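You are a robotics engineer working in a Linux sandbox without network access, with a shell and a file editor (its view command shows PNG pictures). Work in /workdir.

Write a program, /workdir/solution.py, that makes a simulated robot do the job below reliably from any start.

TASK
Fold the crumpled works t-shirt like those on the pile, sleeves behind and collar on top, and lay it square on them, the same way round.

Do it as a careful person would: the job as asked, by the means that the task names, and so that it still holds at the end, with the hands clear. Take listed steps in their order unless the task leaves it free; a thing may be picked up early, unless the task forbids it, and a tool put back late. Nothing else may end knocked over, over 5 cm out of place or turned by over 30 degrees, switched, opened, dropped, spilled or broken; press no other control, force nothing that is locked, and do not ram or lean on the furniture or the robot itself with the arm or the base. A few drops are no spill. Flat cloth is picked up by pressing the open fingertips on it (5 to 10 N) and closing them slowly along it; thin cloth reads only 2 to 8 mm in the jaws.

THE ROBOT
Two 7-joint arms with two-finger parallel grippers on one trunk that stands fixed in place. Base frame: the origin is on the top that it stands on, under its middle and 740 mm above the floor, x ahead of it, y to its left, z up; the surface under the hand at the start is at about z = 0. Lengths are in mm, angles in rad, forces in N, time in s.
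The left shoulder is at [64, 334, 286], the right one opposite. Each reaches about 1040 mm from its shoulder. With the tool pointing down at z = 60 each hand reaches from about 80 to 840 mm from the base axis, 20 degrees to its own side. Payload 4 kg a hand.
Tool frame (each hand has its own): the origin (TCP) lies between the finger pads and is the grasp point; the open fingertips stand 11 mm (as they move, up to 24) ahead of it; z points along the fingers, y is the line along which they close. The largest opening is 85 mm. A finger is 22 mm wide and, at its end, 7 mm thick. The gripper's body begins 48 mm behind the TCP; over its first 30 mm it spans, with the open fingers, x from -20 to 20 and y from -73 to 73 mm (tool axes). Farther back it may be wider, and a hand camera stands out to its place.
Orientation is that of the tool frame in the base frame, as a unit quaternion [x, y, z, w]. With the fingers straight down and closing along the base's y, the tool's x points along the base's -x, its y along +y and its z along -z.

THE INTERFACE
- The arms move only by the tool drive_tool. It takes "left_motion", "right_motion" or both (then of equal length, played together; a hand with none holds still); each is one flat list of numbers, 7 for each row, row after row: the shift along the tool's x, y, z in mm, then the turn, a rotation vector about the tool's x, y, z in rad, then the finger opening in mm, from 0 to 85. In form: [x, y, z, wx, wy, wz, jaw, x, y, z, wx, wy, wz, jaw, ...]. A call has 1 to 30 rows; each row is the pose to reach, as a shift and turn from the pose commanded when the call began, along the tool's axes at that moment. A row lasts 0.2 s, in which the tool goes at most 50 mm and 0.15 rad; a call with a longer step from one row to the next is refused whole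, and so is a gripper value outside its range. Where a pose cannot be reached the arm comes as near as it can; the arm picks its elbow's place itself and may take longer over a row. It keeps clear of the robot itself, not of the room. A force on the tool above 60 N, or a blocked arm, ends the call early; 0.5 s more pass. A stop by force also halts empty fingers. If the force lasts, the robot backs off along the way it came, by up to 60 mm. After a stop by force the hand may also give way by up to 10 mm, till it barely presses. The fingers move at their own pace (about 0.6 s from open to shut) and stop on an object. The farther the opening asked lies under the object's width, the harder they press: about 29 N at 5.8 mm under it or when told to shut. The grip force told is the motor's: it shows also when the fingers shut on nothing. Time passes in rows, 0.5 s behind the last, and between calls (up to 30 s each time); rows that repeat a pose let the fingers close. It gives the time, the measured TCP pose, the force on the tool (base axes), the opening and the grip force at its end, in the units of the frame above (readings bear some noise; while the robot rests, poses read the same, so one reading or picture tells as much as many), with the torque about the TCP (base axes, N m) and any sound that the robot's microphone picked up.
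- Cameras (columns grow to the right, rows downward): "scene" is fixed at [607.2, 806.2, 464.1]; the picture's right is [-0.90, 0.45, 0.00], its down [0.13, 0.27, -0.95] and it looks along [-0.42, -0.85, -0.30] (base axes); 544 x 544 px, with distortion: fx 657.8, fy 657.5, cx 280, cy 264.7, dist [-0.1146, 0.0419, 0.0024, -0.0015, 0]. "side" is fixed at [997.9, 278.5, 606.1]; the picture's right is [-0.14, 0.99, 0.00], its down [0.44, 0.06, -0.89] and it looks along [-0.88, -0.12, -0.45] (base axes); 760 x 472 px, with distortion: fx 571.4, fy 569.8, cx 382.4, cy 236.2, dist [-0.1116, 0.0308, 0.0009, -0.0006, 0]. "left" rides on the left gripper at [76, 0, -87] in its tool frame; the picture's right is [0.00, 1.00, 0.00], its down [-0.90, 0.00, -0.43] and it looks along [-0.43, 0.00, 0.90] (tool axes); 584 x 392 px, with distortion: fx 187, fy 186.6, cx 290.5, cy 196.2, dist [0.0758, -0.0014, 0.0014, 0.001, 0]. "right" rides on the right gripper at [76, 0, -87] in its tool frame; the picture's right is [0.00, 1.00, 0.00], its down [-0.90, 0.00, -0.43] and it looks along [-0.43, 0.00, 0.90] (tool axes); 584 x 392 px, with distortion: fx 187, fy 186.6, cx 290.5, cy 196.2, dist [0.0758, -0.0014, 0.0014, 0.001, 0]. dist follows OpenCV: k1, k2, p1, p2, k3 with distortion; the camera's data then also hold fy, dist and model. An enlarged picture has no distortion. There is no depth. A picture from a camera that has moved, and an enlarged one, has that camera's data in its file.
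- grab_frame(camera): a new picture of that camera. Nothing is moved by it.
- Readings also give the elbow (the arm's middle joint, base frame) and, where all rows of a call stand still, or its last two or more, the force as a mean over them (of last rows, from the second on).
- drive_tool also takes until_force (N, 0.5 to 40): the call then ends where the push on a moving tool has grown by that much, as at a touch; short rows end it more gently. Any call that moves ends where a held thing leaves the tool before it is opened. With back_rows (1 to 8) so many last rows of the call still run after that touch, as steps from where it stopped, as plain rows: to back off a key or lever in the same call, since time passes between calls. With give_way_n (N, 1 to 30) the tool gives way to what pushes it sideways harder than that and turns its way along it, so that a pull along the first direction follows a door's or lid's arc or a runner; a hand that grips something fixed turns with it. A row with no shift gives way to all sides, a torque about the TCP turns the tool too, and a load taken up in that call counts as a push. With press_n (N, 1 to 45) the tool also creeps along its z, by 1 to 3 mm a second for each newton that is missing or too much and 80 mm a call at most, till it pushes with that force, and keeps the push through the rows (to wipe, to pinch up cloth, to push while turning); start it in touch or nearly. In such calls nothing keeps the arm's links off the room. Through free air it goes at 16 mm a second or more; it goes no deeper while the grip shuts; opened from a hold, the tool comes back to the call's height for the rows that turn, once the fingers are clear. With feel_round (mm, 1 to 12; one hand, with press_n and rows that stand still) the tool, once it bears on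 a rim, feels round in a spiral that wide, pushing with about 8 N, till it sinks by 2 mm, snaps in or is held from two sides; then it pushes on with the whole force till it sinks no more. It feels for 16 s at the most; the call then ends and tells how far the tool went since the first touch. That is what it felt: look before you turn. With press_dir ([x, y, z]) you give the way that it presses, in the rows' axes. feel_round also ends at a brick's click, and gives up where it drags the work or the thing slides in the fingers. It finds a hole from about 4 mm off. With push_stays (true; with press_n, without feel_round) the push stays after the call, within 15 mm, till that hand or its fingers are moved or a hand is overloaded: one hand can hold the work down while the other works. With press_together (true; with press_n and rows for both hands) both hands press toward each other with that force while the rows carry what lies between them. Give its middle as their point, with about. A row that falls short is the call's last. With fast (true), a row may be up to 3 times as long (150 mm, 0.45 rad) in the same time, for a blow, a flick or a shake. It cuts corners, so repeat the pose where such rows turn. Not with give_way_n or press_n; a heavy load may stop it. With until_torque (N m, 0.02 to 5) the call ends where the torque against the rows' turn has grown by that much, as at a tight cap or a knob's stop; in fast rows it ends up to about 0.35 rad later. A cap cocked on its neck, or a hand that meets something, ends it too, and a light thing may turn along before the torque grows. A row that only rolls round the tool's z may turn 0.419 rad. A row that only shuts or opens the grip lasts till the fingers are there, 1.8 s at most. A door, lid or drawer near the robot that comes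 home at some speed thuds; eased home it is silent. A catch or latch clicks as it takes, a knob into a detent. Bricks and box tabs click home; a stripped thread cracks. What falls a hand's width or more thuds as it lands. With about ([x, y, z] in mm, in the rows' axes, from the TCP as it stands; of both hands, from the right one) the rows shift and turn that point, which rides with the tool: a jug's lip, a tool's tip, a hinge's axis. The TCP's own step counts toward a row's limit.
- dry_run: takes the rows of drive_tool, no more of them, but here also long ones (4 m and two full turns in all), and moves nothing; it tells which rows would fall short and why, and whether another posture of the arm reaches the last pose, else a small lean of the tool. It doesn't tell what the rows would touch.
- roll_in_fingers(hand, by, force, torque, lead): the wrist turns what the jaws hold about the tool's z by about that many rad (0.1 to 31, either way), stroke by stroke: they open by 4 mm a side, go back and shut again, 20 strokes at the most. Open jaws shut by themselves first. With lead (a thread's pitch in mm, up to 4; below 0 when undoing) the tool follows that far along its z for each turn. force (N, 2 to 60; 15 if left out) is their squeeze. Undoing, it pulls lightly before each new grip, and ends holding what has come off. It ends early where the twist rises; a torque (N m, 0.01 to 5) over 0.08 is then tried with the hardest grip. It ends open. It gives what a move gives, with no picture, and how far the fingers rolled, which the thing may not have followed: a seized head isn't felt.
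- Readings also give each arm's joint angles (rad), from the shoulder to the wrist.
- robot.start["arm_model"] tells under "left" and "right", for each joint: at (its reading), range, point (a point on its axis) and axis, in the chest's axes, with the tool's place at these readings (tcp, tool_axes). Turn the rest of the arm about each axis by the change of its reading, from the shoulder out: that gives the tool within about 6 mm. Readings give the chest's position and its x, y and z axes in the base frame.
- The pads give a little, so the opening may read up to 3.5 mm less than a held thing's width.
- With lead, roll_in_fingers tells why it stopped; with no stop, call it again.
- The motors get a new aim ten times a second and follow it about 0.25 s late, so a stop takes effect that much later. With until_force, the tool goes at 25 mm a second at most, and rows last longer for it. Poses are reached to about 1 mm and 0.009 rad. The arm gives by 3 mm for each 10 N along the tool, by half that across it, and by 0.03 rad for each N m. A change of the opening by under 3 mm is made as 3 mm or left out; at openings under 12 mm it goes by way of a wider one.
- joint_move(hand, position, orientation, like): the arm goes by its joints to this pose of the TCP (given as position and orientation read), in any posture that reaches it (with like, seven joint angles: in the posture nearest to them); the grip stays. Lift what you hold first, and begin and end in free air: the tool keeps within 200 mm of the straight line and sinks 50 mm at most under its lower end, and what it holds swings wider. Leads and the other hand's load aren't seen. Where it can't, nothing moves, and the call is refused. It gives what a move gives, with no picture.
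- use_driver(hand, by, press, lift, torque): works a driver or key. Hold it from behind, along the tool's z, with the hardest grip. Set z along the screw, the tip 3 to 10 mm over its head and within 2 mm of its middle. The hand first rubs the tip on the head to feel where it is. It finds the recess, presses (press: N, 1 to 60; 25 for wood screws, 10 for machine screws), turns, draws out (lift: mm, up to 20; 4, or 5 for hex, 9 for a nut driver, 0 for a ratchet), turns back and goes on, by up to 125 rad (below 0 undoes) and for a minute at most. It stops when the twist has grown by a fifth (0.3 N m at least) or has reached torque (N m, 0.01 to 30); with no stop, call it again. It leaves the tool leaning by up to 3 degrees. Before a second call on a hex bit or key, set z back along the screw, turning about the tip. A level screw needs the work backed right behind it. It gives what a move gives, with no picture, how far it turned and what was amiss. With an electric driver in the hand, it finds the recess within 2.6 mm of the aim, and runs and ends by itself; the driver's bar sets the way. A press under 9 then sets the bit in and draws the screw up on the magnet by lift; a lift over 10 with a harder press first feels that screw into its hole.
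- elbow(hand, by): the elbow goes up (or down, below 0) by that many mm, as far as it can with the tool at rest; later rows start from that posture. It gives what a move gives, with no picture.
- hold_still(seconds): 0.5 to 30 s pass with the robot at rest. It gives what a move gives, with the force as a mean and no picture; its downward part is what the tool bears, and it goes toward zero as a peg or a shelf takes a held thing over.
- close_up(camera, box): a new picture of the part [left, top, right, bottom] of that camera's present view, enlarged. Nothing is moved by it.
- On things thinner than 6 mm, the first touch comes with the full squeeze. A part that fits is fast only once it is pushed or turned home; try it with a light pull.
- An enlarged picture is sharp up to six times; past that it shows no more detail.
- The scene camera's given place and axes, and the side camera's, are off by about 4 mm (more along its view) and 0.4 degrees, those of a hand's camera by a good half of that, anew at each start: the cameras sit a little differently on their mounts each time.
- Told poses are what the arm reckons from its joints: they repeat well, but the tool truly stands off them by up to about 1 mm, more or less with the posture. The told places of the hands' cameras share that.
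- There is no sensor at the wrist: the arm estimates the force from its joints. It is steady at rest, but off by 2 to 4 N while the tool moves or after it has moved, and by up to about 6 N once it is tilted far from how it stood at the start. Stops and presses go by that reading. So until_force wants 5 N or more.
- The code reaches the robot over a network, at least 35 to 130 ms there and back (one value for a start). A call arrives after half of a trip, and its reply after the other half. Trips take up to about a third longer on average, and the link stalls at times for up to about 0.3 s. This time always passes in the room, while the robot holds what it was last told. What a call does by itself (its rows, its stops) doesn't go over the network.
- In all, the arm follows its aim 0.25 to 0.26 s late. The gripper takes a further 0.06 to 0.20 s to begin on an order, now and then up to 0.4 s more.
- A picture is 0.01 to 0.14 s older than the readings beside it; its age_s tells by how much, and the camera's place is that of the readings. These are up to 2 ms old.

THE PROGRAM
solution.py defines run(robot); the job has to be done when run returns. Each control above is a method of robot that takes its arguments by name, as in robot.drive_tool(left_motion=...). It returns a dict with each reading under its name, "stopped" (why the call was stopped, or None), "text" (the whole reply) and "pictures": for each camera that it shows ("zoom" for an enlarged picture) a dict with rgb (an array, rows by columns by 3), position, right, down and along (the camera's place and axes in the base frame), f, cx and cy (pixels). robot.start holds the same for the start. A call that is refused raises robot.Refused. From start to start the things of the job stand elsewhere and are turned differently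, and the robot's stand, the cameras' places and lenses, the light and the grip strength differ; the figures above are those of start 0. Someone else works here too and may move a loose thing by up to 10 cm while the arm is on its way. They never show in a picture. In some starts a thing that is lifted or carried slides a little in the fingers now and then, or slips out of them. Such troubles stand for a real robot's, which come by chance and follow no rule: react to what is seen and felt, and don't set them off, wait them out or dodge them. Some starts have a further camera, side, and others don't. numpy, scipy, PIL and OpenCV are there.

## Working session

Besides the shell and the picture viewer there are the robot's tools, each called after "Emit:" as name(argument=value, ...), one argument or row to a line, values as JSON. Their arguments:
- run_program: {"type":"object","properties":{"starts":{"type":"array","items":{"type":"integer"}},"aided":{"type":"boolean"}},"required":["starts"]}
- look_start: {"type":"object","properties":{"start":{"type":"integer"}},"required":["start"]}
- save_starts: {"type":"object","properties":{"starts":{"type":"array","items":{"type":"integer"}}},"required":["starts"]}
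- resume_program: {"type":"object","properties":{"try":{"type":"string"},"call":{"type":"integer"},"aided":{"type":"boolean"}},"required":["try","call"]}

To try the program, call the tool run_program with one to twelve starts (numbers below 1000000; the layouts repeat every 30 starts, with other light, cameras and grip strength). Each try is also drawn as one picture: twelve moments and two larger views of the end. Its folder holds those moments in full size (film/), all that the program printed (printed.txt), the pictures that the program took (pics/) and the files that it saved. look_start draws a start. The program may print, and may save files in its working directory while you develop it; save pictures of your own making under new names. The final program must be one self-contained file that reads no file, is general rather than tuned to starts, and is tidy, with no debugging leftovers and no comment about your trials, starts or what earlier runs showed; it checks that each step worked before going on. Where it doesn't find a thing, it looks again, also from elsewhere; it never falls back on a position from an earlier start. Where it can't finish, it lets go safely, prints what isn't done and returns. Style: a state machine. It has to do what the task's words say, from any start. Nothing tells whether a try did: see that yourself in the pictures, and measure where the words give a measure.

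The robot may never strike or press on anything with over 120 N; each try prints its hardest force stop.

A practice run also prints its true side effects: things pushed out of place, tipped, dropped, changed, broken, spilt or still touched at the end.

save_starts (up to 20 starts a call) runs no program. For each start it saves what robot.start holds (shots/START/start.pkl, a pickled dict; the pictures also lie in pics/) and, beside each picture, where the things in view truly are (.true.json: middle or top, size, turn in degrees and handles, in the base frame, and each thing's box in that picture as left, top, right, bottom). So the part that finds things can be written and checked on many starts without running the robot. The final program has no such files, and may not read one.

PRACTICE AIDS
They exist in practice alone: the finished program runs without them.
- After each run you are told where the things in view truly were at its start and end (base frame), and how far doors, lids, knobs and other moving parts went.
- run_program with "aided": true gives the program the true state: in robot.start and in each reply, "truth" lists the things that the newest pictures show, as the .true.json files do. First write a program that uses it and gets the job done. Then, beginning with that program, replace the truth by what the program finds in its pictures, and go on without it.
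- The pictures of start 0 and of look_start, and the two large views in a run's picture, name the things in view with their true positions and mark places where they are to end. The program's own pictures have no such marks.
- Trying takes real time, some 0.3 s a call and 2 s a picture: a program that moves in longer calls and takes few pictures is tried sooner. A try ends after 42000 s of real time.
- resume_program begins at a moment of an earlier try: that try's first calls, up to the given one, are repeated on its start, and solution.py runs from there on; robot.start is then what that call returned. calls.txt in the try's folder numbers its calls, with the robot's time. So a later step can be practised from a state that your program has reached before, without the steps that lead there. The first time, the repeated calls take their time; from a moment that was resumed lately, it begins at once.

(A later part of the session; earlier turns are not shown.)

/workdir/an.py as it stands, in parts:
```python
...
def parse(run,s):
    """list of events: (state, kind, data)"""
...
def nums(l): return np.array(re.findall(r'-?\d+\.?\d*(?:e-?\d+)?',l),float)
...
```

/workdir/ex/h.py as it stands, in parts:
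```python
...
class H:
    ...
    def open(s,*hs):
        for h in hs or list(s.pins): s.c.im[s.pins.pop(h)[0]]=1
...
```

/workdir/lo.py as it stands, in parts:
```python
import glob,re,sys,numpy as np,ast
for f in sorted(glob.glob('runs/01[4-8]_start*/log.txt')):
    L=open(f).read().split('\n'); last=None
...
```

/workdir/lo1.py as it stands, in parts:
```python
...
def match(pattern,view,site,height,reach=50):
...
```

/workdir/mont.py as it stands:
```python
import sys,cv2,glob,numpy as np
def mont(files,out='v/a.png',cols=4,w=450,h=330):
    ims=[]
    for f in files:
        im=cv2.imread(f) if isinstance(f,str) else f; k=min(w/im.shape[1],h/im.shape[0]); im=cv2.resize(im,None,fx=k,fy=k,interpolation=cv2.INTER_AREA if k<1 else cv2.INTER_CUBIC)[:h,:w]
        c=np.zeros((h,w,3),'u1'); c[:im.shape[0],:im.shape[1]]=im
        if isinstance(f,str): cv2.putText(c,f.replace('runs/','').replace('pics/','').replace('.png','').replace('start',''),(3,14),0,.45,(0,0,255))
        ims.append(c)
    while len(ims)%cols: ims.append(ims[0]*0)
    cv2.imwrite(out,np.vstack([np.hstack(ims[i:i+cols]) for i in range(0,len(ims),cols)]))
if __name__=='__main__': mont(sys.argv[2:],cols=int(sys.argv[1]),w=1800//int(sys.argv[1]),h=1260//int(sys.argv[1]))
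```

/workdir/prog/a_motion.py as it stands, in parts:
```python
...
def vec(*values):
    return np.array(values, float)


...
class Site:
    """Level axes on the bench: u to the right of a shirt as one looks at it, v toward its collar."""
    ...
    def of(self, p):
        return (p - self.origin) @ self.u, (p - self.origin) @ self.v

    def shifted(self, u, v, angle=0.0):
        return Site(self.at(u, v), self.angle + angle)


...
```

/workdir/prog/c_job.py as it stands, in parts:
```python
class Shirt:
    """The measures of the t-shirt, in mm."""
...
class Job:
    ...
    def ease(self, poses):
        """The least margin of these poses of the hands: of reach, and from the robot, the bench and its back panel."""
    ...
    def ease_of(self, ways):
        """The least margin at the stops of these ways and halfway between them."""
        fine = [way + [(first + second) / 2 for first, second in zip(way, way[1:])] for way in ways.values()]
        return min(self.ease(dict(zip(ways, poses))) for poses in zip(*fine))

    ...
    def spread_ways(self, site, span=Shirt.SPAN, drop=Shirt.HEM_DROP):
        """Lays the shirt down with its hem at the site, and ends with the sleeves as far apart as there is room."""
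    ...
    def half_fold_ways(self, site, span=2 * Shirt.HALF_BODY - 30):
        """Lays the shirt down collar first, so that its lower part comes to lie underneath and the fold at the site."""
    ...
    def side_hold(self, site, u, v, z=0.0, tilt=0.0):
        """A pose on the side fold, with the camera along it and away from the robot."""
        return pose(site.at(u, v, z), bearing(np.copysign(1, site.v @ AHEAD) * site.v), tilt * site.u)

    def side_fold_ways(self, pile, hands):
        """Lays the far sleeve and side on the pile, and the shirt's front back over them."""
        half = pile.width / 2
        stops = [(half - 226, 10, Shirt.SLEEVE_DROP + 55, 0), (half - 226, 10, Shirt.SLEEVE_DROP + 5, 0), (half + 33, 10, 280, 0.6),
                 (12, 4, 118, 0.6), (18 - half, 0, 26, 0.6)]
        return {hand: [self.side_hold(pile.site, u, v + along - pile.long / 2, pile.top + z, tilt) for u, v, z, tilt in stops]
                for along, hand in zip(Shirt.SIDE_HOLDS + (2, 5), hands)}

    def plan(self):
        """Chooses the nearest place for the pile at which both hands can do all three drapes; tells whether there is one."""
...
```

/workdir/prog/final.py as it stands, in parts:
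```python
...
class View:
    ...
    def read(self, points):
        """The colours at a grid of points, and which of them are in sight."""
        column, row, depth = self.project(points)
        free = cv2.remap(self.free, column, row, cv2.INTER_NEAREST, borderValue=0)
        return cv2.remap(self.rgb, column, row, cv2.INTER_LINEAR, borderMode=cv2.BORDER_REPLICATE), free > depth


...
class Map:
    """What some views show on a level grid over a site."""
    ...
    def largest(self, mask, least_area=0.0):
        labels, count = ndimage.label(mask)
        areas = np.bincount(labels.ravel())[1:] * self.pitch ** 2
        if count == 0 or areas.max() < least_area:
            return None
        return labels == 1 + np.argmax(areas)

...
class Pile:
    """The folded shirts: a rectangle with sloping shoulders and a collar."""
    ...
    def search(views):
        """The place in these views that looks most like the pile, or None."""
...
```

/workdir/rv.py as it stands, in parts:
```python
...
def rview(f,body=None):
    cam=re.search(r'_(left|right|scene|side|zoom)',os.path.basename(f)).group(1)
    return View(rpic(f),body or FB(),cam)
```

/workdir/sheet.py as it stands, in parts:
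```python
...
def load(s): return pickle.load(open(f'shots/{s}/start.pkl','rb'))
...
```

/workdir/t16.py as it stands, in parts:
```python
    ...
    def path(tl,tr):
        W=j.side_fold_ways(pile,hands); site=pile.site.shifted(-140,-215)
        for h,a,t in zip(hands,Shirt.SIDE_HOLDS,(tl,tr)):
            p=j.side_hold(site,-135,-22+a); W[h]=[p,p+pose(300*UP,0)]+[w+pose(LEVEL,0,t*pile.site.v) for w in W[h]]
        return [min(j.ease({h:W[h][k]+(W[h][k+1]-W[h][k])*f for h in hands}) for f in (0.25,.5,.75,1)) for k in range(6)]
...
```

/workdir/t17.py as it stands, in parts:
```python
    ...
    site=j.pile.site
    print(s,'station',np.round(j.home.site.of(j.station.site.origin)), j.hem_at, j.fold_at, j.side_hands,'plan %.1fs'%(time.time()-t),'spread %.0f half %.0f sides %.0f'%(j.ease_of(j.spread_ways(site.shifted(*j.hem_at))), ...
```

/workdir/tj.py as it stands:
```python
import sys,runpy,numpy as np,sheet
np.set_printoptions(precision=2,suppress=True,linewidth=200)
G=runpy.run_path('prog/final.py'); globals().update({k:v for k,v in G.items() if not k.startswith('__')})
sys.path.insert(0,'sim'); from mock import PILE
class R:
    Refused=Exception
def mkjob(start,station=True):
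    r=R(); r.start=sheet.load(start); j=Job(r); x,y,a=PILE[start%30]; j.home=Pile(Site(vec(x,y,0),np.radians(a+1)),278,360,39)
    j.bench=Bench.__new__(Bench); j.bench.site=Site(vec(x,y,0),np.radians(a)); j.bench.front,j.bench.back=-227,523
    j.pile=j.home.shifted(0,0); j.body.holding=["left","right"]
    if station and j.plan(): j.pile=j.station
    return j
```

```bash
cd /workdir; cat > t20.py <<'E'
from tj import *
import re,glob
for f in sys.argv[1:]:
    l=open(f+'/log.txt').read().strip().split('\n')[-1]; s=int(f.split('start')[1])
    m=re.match(r'bench (\S+) (\S+) home Pile\(\[\s*(\S+)\s+(\S+)\s*\],(\S+),(\d+)x(\d+),(\d+)\)',l); fr,bk,x,y,a,w,lg,t=map(float,m.groups())
    j=mkjob(s%30,False); j.home=Pile(Site(vec(x,y,0),np.radians(a)),w,lg,t); j.pile=j.home.shifted(0,0); j.bench.site=j.home.site; j.bench.front,j.bench.back=fr,bk
    ok=j.plan(); j.pile=j.station; site=j.pile.site; fs=site.shifted(*j.fold_at)
    pin=[j.ease({h:j.side_hold(fs,-w/2-u,al-22) for al,h in zip(Shirt.SIDE_HOLDS,j.side_hands)}) for u in (-10,0,10,20,30)]
    print(s,bk,np.round(j.home.site.of(site.origin)), j.hem_at, j.fold_at, j.side_hands,'spread %.0f half %.0f sides %.0f'%(j.ease_of(j.spread_ways(site.shifted(*j.hem_at))), j.ease_of(j.half_fold_ways(fs)), j.ease_of(j.side_fold_ways(j.pile,j.side_hands))),'pinch',np.round(pin),'| was',l[l.index('station'):][-48:])
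E
python3 t20.py runs/018_start{136,166,100,130,104,134,85,58,88,35,43,47} runs/017_start{76,106,90,91,92,97,98,64}
```

```text
136 521.0 [  0. 210.] (0, -215) (-140, -190) ('right', 'left') spread 41 half 37 sides 64 pinch [52. 52. 49. 44. 39.] | was 358,38) (0, -171) (-140, -190) ('right', 'left')
166 479.0 [ 25. 170.] (0, -215) (-140, -190) ('right', 'left') spread 39 half 24 sides 56 pinch [47. 46. 46. 45. 38.] | was 358,38) (0, -215) (-180, -190) ('right', 'left')
100 515.0 [-200.  250.] (0, -260) (-300, -215) ('left', 'right') spread 40 half 16 sides 1 pinch [17. 19. 21. 25. 30.] | was 360,39) (0, -260) (-340, -240) ('left', 'right')
130 521.0 [-200.  250.] (0, -260) (-340, -240) ('left', 'right') spread 46 half 41 sides 1 pinch [19. 25. 31. 38. 44.] | was 361,38) (0, -260) (-260, -215) ('left', 'right')
104 527.0 [-375.  250.] (0, -260) (-140, -215) ('right', 'left') spread 52 half 28 sides 49 pinch [59. 59. 59. 59. 59.] | was 360,38) (0, -260) (-140, -215) ('right', 'left')
134 527.0 [-375.  250.] (0, -260) (-140, -215) ('right', 'left') spread 52 half 28 sides 50 pinch [56. 58. 59. 59. 59.] | was 362,38) (0, -260) (-140, -215) ('right', 'left')
85 527.0 [-375.  250.] (0, -260) (-140, -215) ('right', 'left') spread 52 half 28 sides 50 pinch [59. 59. 59. 59. 59.] | was 361,38) (0, -260) (-140, -215) ('right', 'left')
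58 527.0 [-375.  250.] (0, -260) (-140, -215) ('right', 'left') spread 40 half 28 sides 50 pinch [51. 53. 55. 59. 59.] | was 361,38) (0, -260) (-140, -215) ('right', 'left')
88 515.0 [-375.  250.] (0, -260) (-140, -240) ('right', 'left') spread 40 half 41 sides 36 pinch [44. 45. 48. 51. 55.] | was 358,39) (0, -260) (-140, -240) ('right', 'left')
35 515.0 [-225.    0.] (0, -171) (-140, -190) ('right', 'left') spread 32 half 36 sides 74 pinch [59. 59. 59. 59. 59.] | was 358,37) (0, -171) (-140, -190) ('right', 'left')
43 515.0 [0. 0.] (0, -171) (-180, -190) ('right', 'left') spread 30 half 42 sides 73 pinch [59. 59. 59. 59. 59.] | was 357,38) (0, -171) (-180, -190) ('right', 'left')
47 521.0 [-125.   -0.] (0, -171) (-140, -190) ('right', 'left') spread 31 half 36 sides 75 pinch [59. 59. 59. 59. 59.] | was 362,38) (0, -171) (-140, -190) ('right', 'left')
76 521.0 [ 25. 170.] (0, -171) (-140, -190) ('right', 'left') spread 37 half 26 sides 63 pinch [47. 46. 46. 40. 31.] | was 365,37) (0, -171) (-140, -190) ('right', 'left')
106 521.0 [ 25. 170.] (0, -171) (-140, -190) ('right', 'left') spread 37 half 24 sides 64 pinch [47. 46. 46. 44. 35.] | was 361,38) (0, -171) (-140, -190) ('right', 'left')
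90 521.0 [-100.   -0.] (0, -171) (-140, -190) ('right', 'left') spread 28 half 26 sides 76 pinch [59. 59. 59. 59. 59.] | was 365,37) (0, -171) (-140, -190) ('right', 'left')
91 527.0 [-225.   -0.] (0, -171) (-140, -190) ('right', 'left') spread 29 half 34 sides 74 pinch [59. 59. 59. 59. 59.] | was 364,39) (0, -171) (-140, -190) ('right', 'left')
92 521.0 [-75.  -0.] (0, -171) (-140, -190) ('right', 'left') spread 26 half 37 sides 73 pinch [59. 59. 59. 59. 59.] | was 360,39) (0, -171) (-140, -190) ('right', 'left')
97 521.0 [0. 0.] (0, -171) (-180, -190) ('right', 'left') spread 29 half 41 sides 73 pinch [59. 59. 59. 59. 59.] | was 362,38) (0, -171) (-180, -190) ('right', 'left')
98 521.0 [0. 0.] (0, -171) (-180, -190) ('right', 'left') spread 28 half 41 sides 73 pinch [59. 59. 59. 59. 59.] | was 360,39) (0, -171) (-180, -190) ('right', 'left')
64 515.0 [-225.    0.] (0, -171) (-140, -190) ('right', 'left') spread 31 half 39 sides 75 pinch [59. 59. 59. 59. 59.] | was 361,38) (0, -171) (-140, -190) ('right', 'left')
```

```bash
cd /workdir; python3 hf.py 018 136 166 100 130 134 85 35 47; for s in 136 166; do grep -E "ORACLE|hanging_length|find_seams|stretch" runs/018_start$s/log.txt | cut -c1-200; done
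```

```text
35 T-lay H [[-215, -151], [174, -179]] N [-38, 130] M [-209, 86] [185, 57] | half: H [[-343, 57], [74, 43]] S [[118, 32], [-417, -5]] neck [-151, 127] pinch [-287, -195] [-287, 23]
47 T-lay H [[-208, -175], [175, -182]] N [-43, 137] M [-215, 80] [183, 50] | half: H [[-318, 38], [82, 74]] S [[120, 29], [-417, 9]] neck [-153, 137] pinch [-294, -190] [-292, 28]
85 T-lay H [[-238, -264], [174, -235]] N [-51, 159] M [-74, 138] [-349, -355] | half: H [[-372, -6], [49, 39]] S [[96, -30], [-397, -6]] neck [-138, 104] pinch [-398, 38] [-340, -366]
100 T-lay H [[-263, -266], [170, -282]] N [-28, 84] M [-616, -10] [-433, -298] | half: H [[-574, -29], [-155, 4]] S [[-115, -15], [-614, -2]] neck [-331, 102] pinch [-524, 46] [-433, -298]
130 T-lay H [[-253, -265], [174, -259]] N [-24, 80] M [-215, 53] [165, -8] | half: H [[-444, 66], [-28, 52]] S [[10, -1], [-541, -36]] neck [-289, 68] pinch [-416, -229] [-417, -11]
134 T-lay H [[-278, -253], [146, -299]] N [-30, 111] M [-214, 60] [160, 4] | half: H [[-345, 16], [79, 40]] S [[122, 2], [-434, -25]] neck [-163, 83] pinch [-294, -223] [-295, -5]
136 T-lay H [[-277, -185], [157, -185]] N [-23, 219] M [-220, 167] [172, 67] | half: H [[-325, 133], [107, 100]] S [[148, -4], [-431, -38]] neck [-172, 85] pinch [-289, -194] [-289, 24]
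166 T-lay H [[-242, -153], [184, -187]] N [5, 153] M [-142, -238] [-607, -55] | half: H [[-363, 119], [56, 64]] S [[78, 39], [-474, -19]] neck [-227, 105] pinch [-190, 142] [194, 42]
  hanging_length(left) -> 685.0
  stretch(810.0) -> 778.2
  ORACLE near [[490. 790. 631.  26.] [334.  12. 516. 782.]] drop [133.   3. 418.  19.] vision take_sleeve truth take_sleeve span=763 drop=430.0 at=-80.0
  stretch(810.0) -> 687.1
  ORACLE near [[468. 731. 695.  25.] [750. 515.  11. 691.]] drop [458. 498.   5.  17.] vision spread truth spread span=672 drop=475.0 at=-80.0
  find_seams((View, View), Site([ 385.43 -424.08],319.0)) -> ([445.27 -25.74   0.  ], [ 675.68 -358.27    0.  ])
  stretch(455.0) -> 454.3
  hanging_length(left) -> 718.2
  stretch(810.0) -> 788.4
  ORACLE near [[516. 790. 646.  15.] [449.  14. 520. 796.]] drop [274.  -3. 425.  10.] vision take_sleeve truth take_sleeve span=773 drop=420.0 at=-95.0
  stretch(810.0) -> 685.3
  ORACLE near [[480. 740. 689.  16.] [756. 517.   9. 691.]] drop [471. 503.  -1.  11.] vision spread truth spread span=670 drop=475.0 at=-95.0
  find_seams((View, View), Site([ 389.83 -483.4 ],317.8)) -> ([486.81 -87.94   0.  ], [ 705.27 -418.6     0.  ])
  stretch(455.0) -> 456.4
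```

View /workdir/v/a.png

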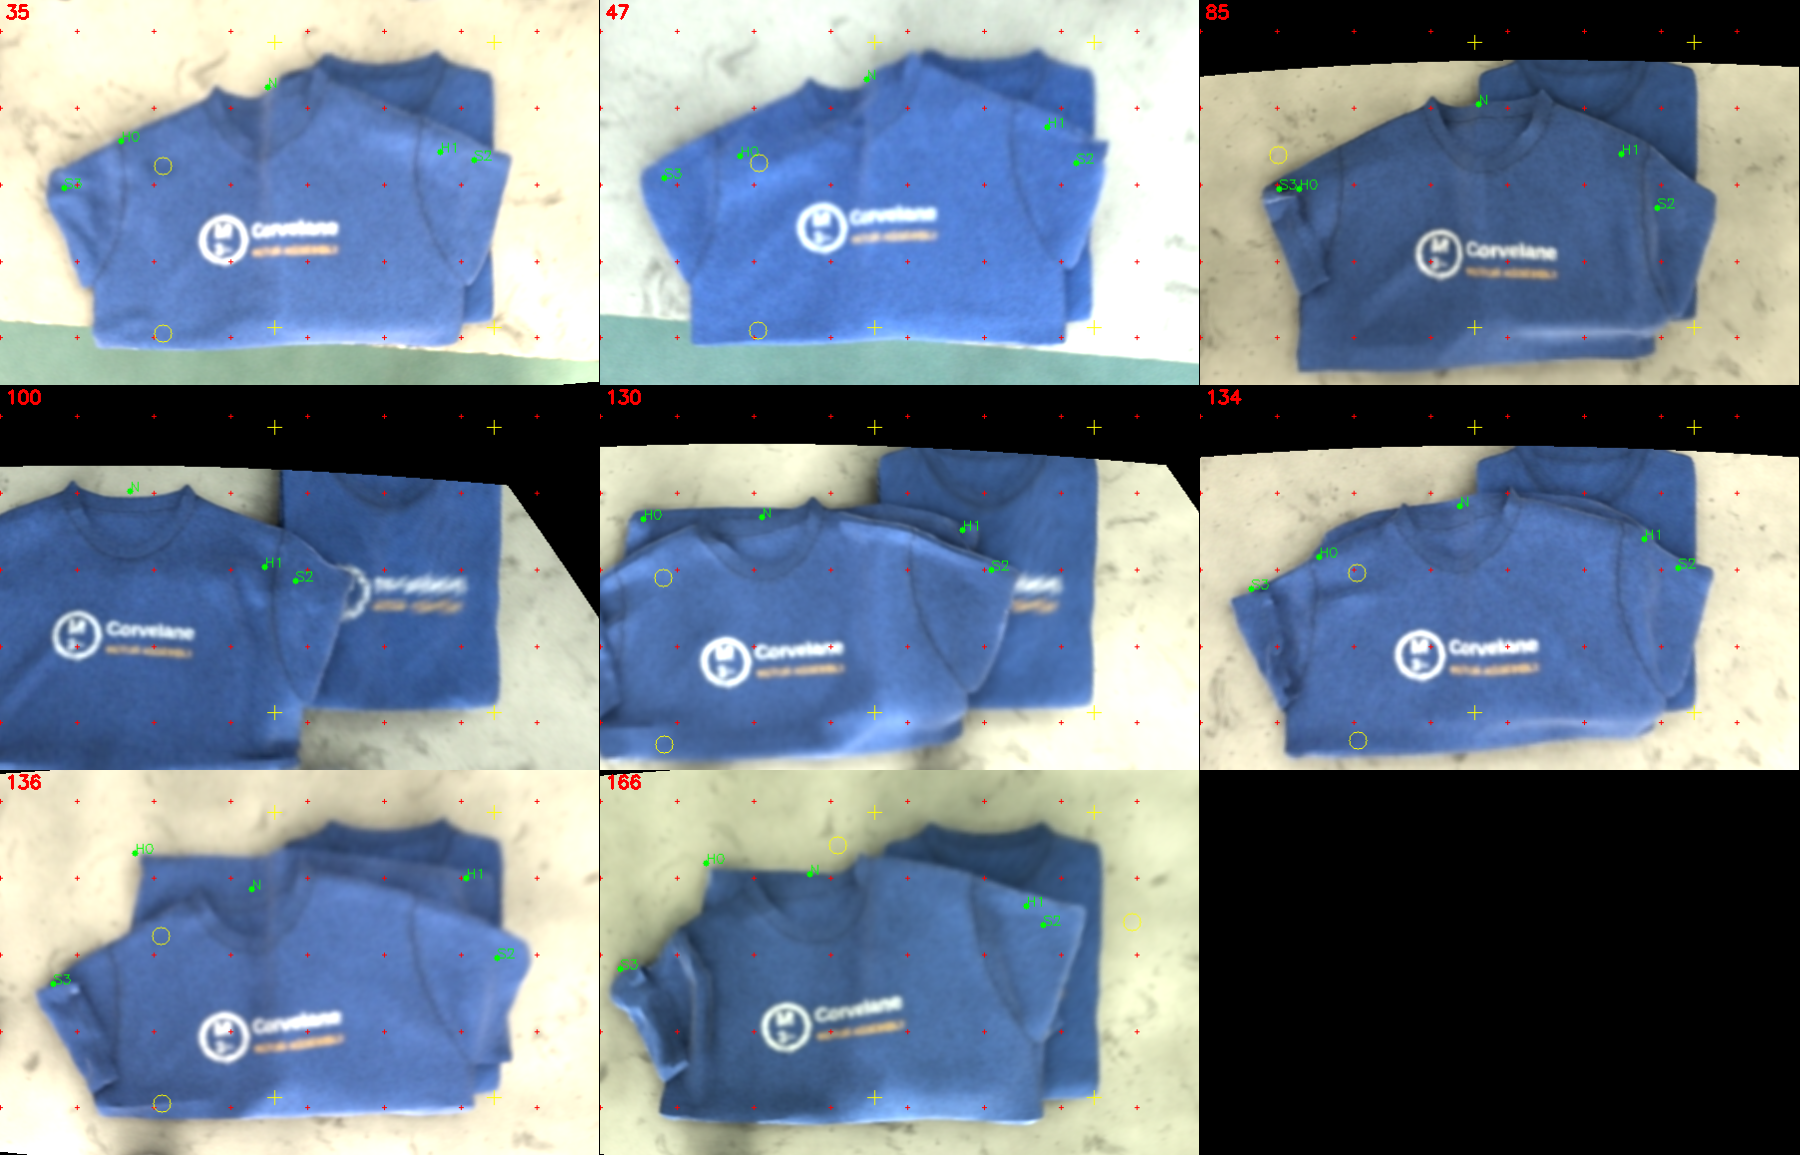

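View /workdir/v/b.png

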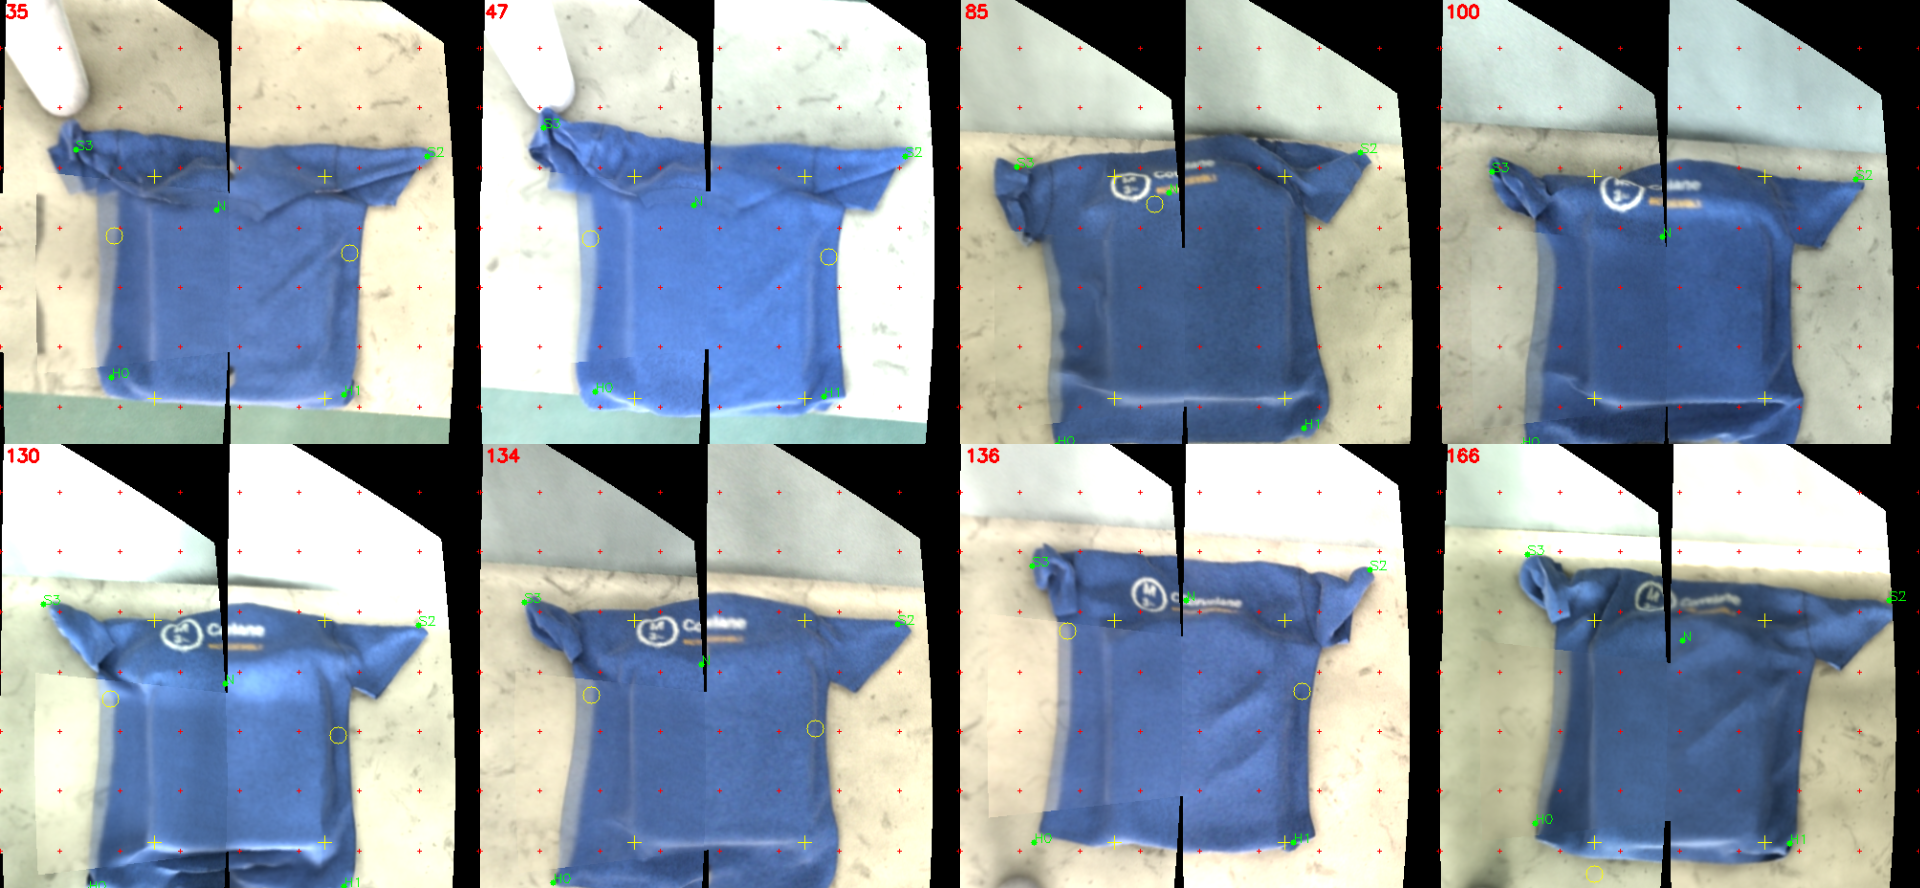

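```bash
cd /workdir; cat hf.py; cat an.py; cat rv.py
```

```text
import sys; from an import *
run=sys.argv[1]; ims=[]; ims2=[]
for d in sorted(glob.glob(f'runs/{run}_start*'),key=lambda d:int(d.split('start')[1])):
    s=int(d.split("start")[1])
    if sys.argv[2:] and str(s) not in sys.argv[2:]: continue
    ev=parse(run,s); i=[k for k,e in enumerate(ev) if e['state']=='fold_sides' and e['cam'] in HANDS]
    if not i: continue
    site=pilesite(ev,i[-1]); f=lambda q:np.round([*site.of(vec(*q))]).astype(int).tolist()
    L=open(d+'/log.txt').read(); pl=[l for l in L.split('\n') if l.startswith('  pinch({')]
    N=nums(pl[-1]); M=nums(pl[-2]); j=[k for k,e in enumerate(ev) if e['state']=='fold_across' and e['cam'] in HANDS]
    e=ev[i[-1]]; e2=ev[j[-1]]
    print(s,'T-lay H',[f(q) for q in e2['tr']['C'][:2]],'N',f(e2['tr']['neck']),'M',f(M[:3]),f(M[7:10]),'| half: H',[f(q) for q in e['tr']['C'][:2]],'S',[f(q) for q in e['tr']['C'][2:]],'neck',f(e['tr']['neck']),'pinch',f(N[:3]),f(N[7:10]))
    im=ortho(e,site,(-500,280),(-260,240),20.,1.3,f"{s}")
    for p in (N[:3],N[7:10]): u,v=site.of(p); cv2.circle(im,(int((u+500)/1.3),int((240-v)/1.3)),9,(0,255,255),1)
    ims.append(im)
    im=ortho(e2,site,(-400,400),(-260,480),25.,1.6,f"{s}",more=[ev[j[-2]]])
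    for p in (M[:3],M[7:10]): u,v=site.of(p); cv2.circle(im,(int((u+400)/1.6),int((480-v)/1.6)),9,(0,255,255),1)
    ims2.append(im)
mont(ims,cols=3,w=600,h=385); mont(ims2,out='v/b.png',cols=4,w=480,h=444)
"""analysis helpers for real runs"""
from rv import *
from mont import mont
import ast
def parse(run,s):
    """list of events: (state, kind, data)"""
    d=f'runs/{run}_start{s}'; L=open(d+'/log.txt').read().split('\n'); st=None; out=[]; t=0; n={}
    files=[f for f in sorted(glob.glob(d+'/pics/*.png')) if not os.path.basename(f).startswith('000')]; k=0
    for l in L:
        if l.startswith('== '): st=l.split()[1]; n[st]=n.get(st,0)+1
        m=re.search(r' t=([0-9.]+)',l)
        if m: t=float(m.group(1))
        m=re.match(r'\s+#(\d+) pic (\w+)(.*)',l)
        if m:
            f=files[k]; k+=1; tr=None
            nums=re.findall(r'-?\d+\.?\d*',m.group(3))
            if len(nums)>=17: v=np.array(nums,float); tr=dict(C=v[:12].reshape(4,3),neck=v[12:15],top=v[16],pile=v[17:20] if len(v)>=21 else None,yaw=v[20] if len(v)>=21 else None)
            out.append(dict(state=st,n=n[st],cam=m.group(2),f=f,t=t,tr=tr,call=int(m.group(1))))
    return out
def pilesite(ev,upto):
    p=[e['tr'] for e in ev[:upto+1] if e['tr'] and e['tr']['pile'] is not None][-1]
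    return Site(p['pile'],np.radians(p['yaw']))
def ortho(e,site,ur,vr,h,pitch=1.0,label='',more=(),grid=True,gain=1.5):
    ch=Map([rview(x['f']) for x in (e,*more)],site,ur,vr,pitch,h)
    im=np.clip(ch.rgb*gain,0,255).astype('u1')[::-1,:,::-1].copy(); P=lambda u,v:(int(round((u-ur[0])/pitch)),int(round((vr[1]-v)/pitch)))
    if grid:
        for u in range(-1000,1001,100):
            for v in range(-1000,1001,100): cv2.drawMarker(im,P(u,v),(0,0,255),0,5)
        for a in (-143,143):
            for b in (-186,186): cv2.drawMarker(im,P(a,b),(0,255,255),0,15)
    if e['tr']:
        for nm,p in zip(['H0','H1','S2','S3','N'],[*e['tr']['C'],e['tr']['neck']]): cv2.circle(im,P(*site.of(p)),3,(0,255,0),-1); cv2.putText(im,nm,P(*site.of(p)),0,.45,(0,255,0))
    cv2.putText(im,label,(5,18),0,.6,(0,0,255),2); return im
def blocks(run,s):
    txt=open(f'runs/{run}_start{s}/log.txt').read(); return [(b.split()[0],b.split('\n')) for b in txt.split('== ')[1:]]
def nums(l): return np.array(re.findall(r'-?\d+\.?\d*(?:e-?\d+)?',l),float)
def tips(l): return {h:np.array(ast.literal_eval(m.group(1)),float) for h in 'lr' for m in [re.search(r'\| '+h+r' (\[.*?\])',l)] if m}
def truth_of(l):
    m=re.match(r'\s+#(\d+) pic (\w+)(.*)',l)
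    if m and len(nums(m.group(3)))>=17: v=nums(m.group(3)); return np.vstack([v[:12].reshape(4,3),v[12:15]])
def tipviews(run,starts,state,gain=1.5,half=160):
    ims=[]
    for s in starts:
        ev=parse(run,s); L=open(f'runs/{run}_start{s}/log.txt').read().split('\n')
        for i,l in enumerate(L):
            if l.startswith('  outmost'):
                c=[int(m.group(1)) for x in L[:i] for m in [re.match(r'\s+#(\d+) pic',x)] if m][-1]; e=[e for e in ev if e['call']==c][0]
                if e['state']!=state or e['cam'] not in HANDS: continue
                v=nums(l.split('>,')[1]); way,tip,inw=v[:3],v[3:6],v[6:9]; site=Site(tip,bearing(way)-PI/2)
                im=ortho(e,site,(-half,half),(-half*1.4,half*.6),4.,1.0,f"{s}.{e['n']}",grid=False,gain=gain)
                P=lambda p:(int(site.of(p)[0]+half),int(half*.6-site.of(p)[1])); cv2.circle(im,P(tip),3,(0,0,255),-1); cv2.circle(im,P(tip+20*inw),8,(0,255,255),1); ims.append(im)
    return ims
"""real views from run folders"""
import json,cv2,glob,os,re,numpy as np
from tj import *
class FB:
    jaw={'left':85,'right':85}
    def rods(self): return (np.zeros((0,3)),np.zeros((0,3)),np.zeros(0))
def rpic(f):
    f=f.replace('.png',''); p=json.load(open(f+'.json')); p['rgb']=cv2.imread(f+'.png')[...,::-1].copy(); return p
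def rview(f,body=None):
    cam=re.search(r'_(left|right|scene|side|zoom)',os.path.basename(f)).group(1)
    return View(rpic(f),body or FB(),cam)
```

```bash
cd /workdir; cat > sm.py <<'E'
from an import *
import pickle
out=[]
for d in sorted(glob.glob('runs/01[3-8]_start*')):
    run=d[5:8]; s=int(d.split('start')[1])
    if not os.path.exists(d+'/log.txt'): continue
    ev=parse(run,s); L=open(d+'/log.txt').read().split('\n')
    for i,l in enumerate(L):
        if not l.startswith('  find_seams'): continue
        v=nums(l.split('Site',1)[1]); 
        if len(v)<9: continue
        site=Site(vec(v[0],v[1],0),np.radians(v[2])); used=[site.of(v[3:6]),site.of(v[6:9])]
        cs=[int(m.group(1)) for x in L[:i] for m in [re.match(r'\s+#(\d+) pic',x)] if m][-2:]; es=[e for e in ev if e['call'] in cs]
        rest=L[i+1:]; k=[n for n,x in enumerate(rest) if x.startswith('== fold_sides')]
        if not k or any(x.startswith(('  find_seams','== recover')) for x in rest[:k[0]]): continue
        c=[int(m.group(1)) for x in rest[k[0]:] for m in [re.match(r'\s+#(\d+) pic (left|right)',x)] if m][0]; eh=[e for e in ev if e['call']==c][0]
        chart=Map([rview(e['f']) for e in es],site,(-380,380),(-60,560)); shirt=chart.largest(chart.cloth,100000)
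        out.append(dict(run=run,s=s,site=(site.origin,site.angle),used=used,shirt=shirt,rgb=chart.rgb.astype('u1'),seen=chart.seen,lay=es[-1]['tr'],half=eh['tr'],eh=eh,es=es,log='\n'.join(rest[k[0]:k[0]+10]),state=[x for x in L[:i] if x.startswith('== fold_across')][-1]))
pickle.dump(out,open('/tmp/sm.pkl','wb')); print(len(out))
E
python3 sm.py; cat > sm2.py <<'E'
from an import *
import pickle
O=pickle.load(open('/tmp/sm.pkl','rb'))
U,V=np.meshgrid(np.arange(-380,381,2.),np.arange(-60,561,2.)); v=V[:,0]
rows=[]
for o in O:
    m=re.search(r'find\(View, Site\(\[\s*(\S+)\s+(\S+)\s*\],(\S+)\), surface\) -> Site\(\[\s*(\S+)\s+(\S+)\s*\],(\S+)\)',o['log']); n=re.search(r'find_side_fold.*-> \((\S+), (\S+)\)',o['log'])
    if not m: continue
    x,y,a,X,Y,A=map(float,m.groups()); r=np.radians(a); vv=-(X-x)*np.sin(r)+(Y-y)*np.cos(r)+159; half=vv-(float(n.group(2)) if n else -22)+10-179; A=np.radians(A-a-1.5)
    sh=o['shirt']; f={}
    for k,side in enumerate((-1,1)):
        outward=side*U; edge=np.where(~sh&(outward>100),outward,380).min(1); waist=np.median(edge[np.abs(v-260)<30])
        top=np.median(np.where(sh,V,0).max(0)[np.abs(outward[0]-170)<40]); pit=min(v[(v>270)&(edge>waist+45)],default=0)
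        ideal=o['used'][k][1]+(half-12)+side*A*205
        f[side]=(ideal,top-ideal,pit-ideal,o['used'][k][1]-ideal,waist,edge[v>300].max() if 0 else np.where(sh,outward,0).max())
    rows.append([*f[-1],*f[1]]); print(o['run'],'%3d L%2d'%(o['s'],o['s']%30),'half %3.0f A %4.1f'%(half,np.degrees(A)),'| ideal %3.0f top %3.0f pit %3.0f used %3.0f waist %3.0f out %3.0f'%f[-1],'| ideal %3.0f top %3.0f pit %3.0f used %3.0f waist %3.0f out %3.0f'%f[1])
R=np.array(rows); print(np.median(R,0).round(),R.std(0).round(),sep='\n')
E
python3 sm2.py
```

```text
Traceback (most recent call last):
  File "/workdir/sm.py", line 10, in <module>
    v=nums(l.split('Site',1)[1]);
           ~~~~~~~~~~~~~~~~~^^^
IndexError: list index out of range
Traceback (most recent call last):
  File "/workdir/sm2.py", line 3, in <module>
    O=pickle.load(open('/tmp/sm.pkl','rb'))
                  ~~~~^^^^^^^^^^^^^^^^^^^^
FileNotFoundError: [Errno 2] No such file or directory: '/tmp/sm.pkl'
```

```bash
cd /workdir; grep -h "  find_seams" runs/013_start30/log.txt runs/014_start60/log.txt | cut -c1-200; sed -i "s/runs\/01\[3-8\]_start/runs\/01[4-8]_start/" sm.py; python3 sm.py && python3 sm2.py
```

```text
  find_seams((View, View)) -> ([290.57 267.82   0.  ], [572.45 571.03   0.  ])
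  find_seams((View, View), Site([679.8  256.59],47.4)) -> ([311.04 291.53   0.  ], [619.7  561.95   0.  ])
32
014  44 L14 half  -2 A -1.5 | ideal 314 top 186 pit  88 used   9 waist 232 out 354 | ideal 282 top 202 pit  98 used  19 waist 200 out 326
014  60 L 0 half   1 A  1.9 | ideal 278 top 184 pit  96 used  17 waist 238 out 346 | ideal 247 top 191 pit  83 used   4 waist 198 out 342
014  61 L 1 half  10 A  2.0 | ideal 291 top 185 pit  89 used  10 waist 246 out 350 | ideal 282 top 176 pit  76 used  -5 waist 196 out 332
014  62 L 2 half  10 A  0.8 | ideal 300 top 176 pit  84 used   5 waist 252 out 344 | ideal 260 top 184 pit  78 used  -1 waist 182 out 328
014  67 L 7 half  -6 A -1.5 | ideal 280 top 190 pit  92 used  13 waist 240 out 334 | ideal 230 top 204 pit 102 used  23 waist 194 out 324
014  68 L 8 half  -8 A  0.8 | ideal 274 top 192 pit 102 used  23 waist 242 out 332 | ideal 236 top 194 pit  96 used  17 waist 190 out 324
014  69 L 9 half  -8 A -1.5 | ideal 303 top 189 pit  93 used  15 waist 256 out 380 | ideal 294 top 196 pit 104 used  25 waist 178 out 300
014  71 L11 half  -8 A -0.4 | ideal 272 top 190 pit  98 used  19 waist 230 out 332 | ideal 237 top 189 pit 101 used  22 waist 192 out 328
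014  72 L12 half   5 A  0.8 | ideal 291 top 183 pit  89 used  10 waist 242 out 330 | ideal 253 top 185 pit  83 used   4 waist 198 out 326
014  83 L23 half   6 A -3.8 | ideal 306 top 156 pit  72 used  -7 waist 246 out 354 | ideal 301 top 183 pit  99 used  20 waist 190 out 294
017  55 L25 half  12 A -1.5 | ideal 305 top 209 pit  85 used  -5 waist 200 out 312 | ideal 275 top 225 pit  95 used   5 waist 216 out 358
017  64 L 4 half  13 A  2.0 | ideal 270 top 184 pit  96 used   6 waist 236 out 336 | ideal 251 top 173 pit  81 used  -8 waist 192 out 316
017  74 L14 half  10 A -2.6 | ideal 289 top 183 pit  83 used  -7 waist 234 out 368 | ideal 247 top 219 pit 101 used  11 waist 190 out 328
017  90 L 0 half  22 A  1.9 | ideal 291 top 187 pit  87 used  -3 waist 248 out 340 | ideal 270 top 188 pit  74 used -17 waist 196 out 334
017  91 L 1 half  30 A  4.3 | ideal 334 top 168 pit  88 used  -3 waist 242 out 328 | ideal 305 top 177 pit  59 used -33 waist 194 out 354
017  91 L 1 half  -2 A  2.0 | ideal 243 top 209 pit 199 used  21 waist 262 out 314 | ideal 259 top 191 pit  97 used   7 waist 180 out 306
017  92 L 2 half  -6 A -6.1 | ideal 289 top 177 pit  87 used  -3 waist 232 out 322 | ideal 220 top 202 pit 130 used  40 waist 180 out 252
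017  97 L 7 half   4 A  0.8 | ideal 275 top 187 pit 101 used  11 waist 238 out 330 | ideal 239 top 187 pit  95 used   5 waist 198 out 330
017  98 L 8 half  10 A -0.4 | ideal 279 top 189 pit  93 used   1 waist 238 out 334 | ideal 236 top 196 pit  94 used   4 waist 188 out 326
017  98 L 8 half -34 A  3.1 | ideal 220 top 194 pit 150 used  58 waist 240 out 336 | ideal 207 top 207 pit 125 used  35 waist 202 out 314
018 100 L10 half  38 A -3.8 | ideal 315 top 147 pit -315 used -40 waist 232 out 326 | ideal 269 top 191 pit  77 used -12 waist 182 out 310
018 104 L14 half  22 A -2.6 | ideal 307 top 177 pit  71 used -19 waist 230 out 358 | ideal 259 top 209 pit  89 used  -1 waist 186 out 336
018 130 L10 half -11 A  2.0 | ideal 293 top 177 pit 121 used  30 waist 234 out 326 | ideal 244 top 214 pit 106 used  16 waist 176 out 316
018 134 L14 half  -9 A  1.9 | ideal 300 top 184 pit 118 used  28 waist 234 out 330 | ideal 256 top 214 pit 104 used  14 waist 174 out 324
018 136 L16 half -25 A  6.5 | ideal 279 top 209 pit 151 used  61 waist 228 out 278 | ideal 226 top 228 pit 104 used  14 waist 192 out 296
018 166 L16 half  -6 A  7.6 | ideal 313 top 187 pit 135 used  45 waist 208 out 276 | ideal 269 top 199 pit  81 used  -9 waist 204 out 358
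018  35 L 5 half   6 A -0.4 | ideal 255 top 185 pit  95 used   5 waist 228 out 328 | ideal 222 top 196 pit  98 used   8 waist 198 out 324
018  43 L13 half  13 A  0.8 | ideal 269 top 189 pit  91 used   1 waist 230 out 328 | ideal 240 top 186 pit  86 used  -4 waist 194 out 326
018  47 L17 half  17 A  2.0 | ideal 250 top 200 pit  92 used   2 waist 234 out 330 | ideal 236 top 184 pit  78 used -12 waist 196 out 322
018  58 L28 half   4 A  0.8 | ideal 309 top 167 pit 101 used  11 waist 236 out 326 | ideal 265 top 201 pit  95 used   5 waist 176 out 318
018  85 L25 half   9 A -4.9 | ideal 292 top 212 pit  76 used -15 waist 250 out 346 | ideal 290 top 230 pit 110 used  20 waist 184 out 292
018  88 L28 half   4 A -0.4 | ideal 307 top 167 pit  97 used   7 waist 228 out 328 | ideal 256 top 206 pit 100 used  10 waist 180 out 322
[291. 185.  92.   8. 236. 331. 255. 196.  96.   6. 192. 324.]
[23. 14. 77. 20. 12. 20. 24. 15. 15. 15.  9. 20.]
```

```bash
cd /workdir; cat >> sm2.py <<'E'
iL,iR=R[:,0],R[:,6]; tL,pL,tR,pR=R[:,1]+iL,R[:,2]+iL,R[:,7]+iR,R[:,8]+iR
def ev(name,L,Rr):
    eL,eR=L-iL,Rr-iR; m=(eL+eR)/2; d=np.degrees((eL-eR)/410)
    print('%-22s L %.0f±%.0f R %.0f±%.0f | mean %.0f±%.1f max %.0f | angle %.1f±%.1f max %.1f'%(name,eL.mean(),eL.std(),eR.mean(),eR.std(),m.mean(),m.std(),np.abs(m-m.mean()).max(),d.mean(),d.std(),np.abs(d-d.mean()).max()))
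cur=lambda t,p:np.where(np.abs(p-90-(t-187))<55,p-90,t-187)
ev('current',cur(tL,pL),cur(tR,pR)); ev('top',tL-187,tR-187)
for w in (0.3,0.5,0.7):
  for lim in (15,25,40):
    mix=lambda t,p:t-191+w*np.clip(np.where(p>0,p-94-(t-191),0),-lim,lim)
    ev(f'clip w{w} {lim}',mix(tL,pL),mix(tR,pR))
for lim in (20,30,40):
    mix=lambda t,p:t-191+0.5*np.where(np.abs(p-94-(t-191))<lim,p-94-(t-191),0)
    ev(f'gate {lim}',mix(tL,pL),mix(tR,pR))
E
python3 sm2.py | tail -14
```

```text
current                L 6±21 R 4±15 | mean 5±14.4 max 43 | angle 0.3±2.9 max 7.2
top                    L -2±14 R 11±15 | mean 4±12.0 max 30 | angle -1.8±2.3 max 4.3
clip w0.3 15           L -5±13 R 5±14 | mean 0±11.4 max 27 | angle -1.4±2.1 max 4.3
clip w0.3 25           L -4±14 R 5±14 | mean 0±11.3 max 27 | angle -1.2±2.1 max 4.6
clip w0.3 40           L -3±14 R 5±13 | mean 1±11.5 max 29 | angle -1.1±2.2 max 5.1
clip w0.5 15           L -4±13 R 4±14 | mean 0±11.3 max 27 | angle -1.1±2.1 max 4.4
clip w0.5 25           L -3±14 R 3±13 | mean 0±11.2 max 27 | angle -0.9±2.1 max 4.8
clip w0.5 40           L -2±15 R 3±13 | mean 1±11.8 max 30 | angle -0.7±2.3 max 5.7
clip w0.7 15           L -3±13 R 3±14 | mean 0±11.3 max 27 | angle -0.8±2.1 max 4.4
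clip w0.7 25           L -1±15 R 2±14 | mean 0±11.6 max 28 | angle -0.5±2.3 max 5.1
clip w0.7 40           L 0±17 R 2±13 | mean 1±12.6 max 31 | angle -0.2±2.5 max 6.3
gate 20                L -5±14 R 6±15 | mean 0±11.9 max 30 | angle -1.5±2.2 max 3.8
gate 30                L -5±13 R 4±14 | mean -1±10.8 max 25 | angle -1.2±2.2 max 3.7
gate 40                L -4±13 R 3±13 | mean -0±10.7 max 31 | angle -1.0±2.1 max 3.9
```

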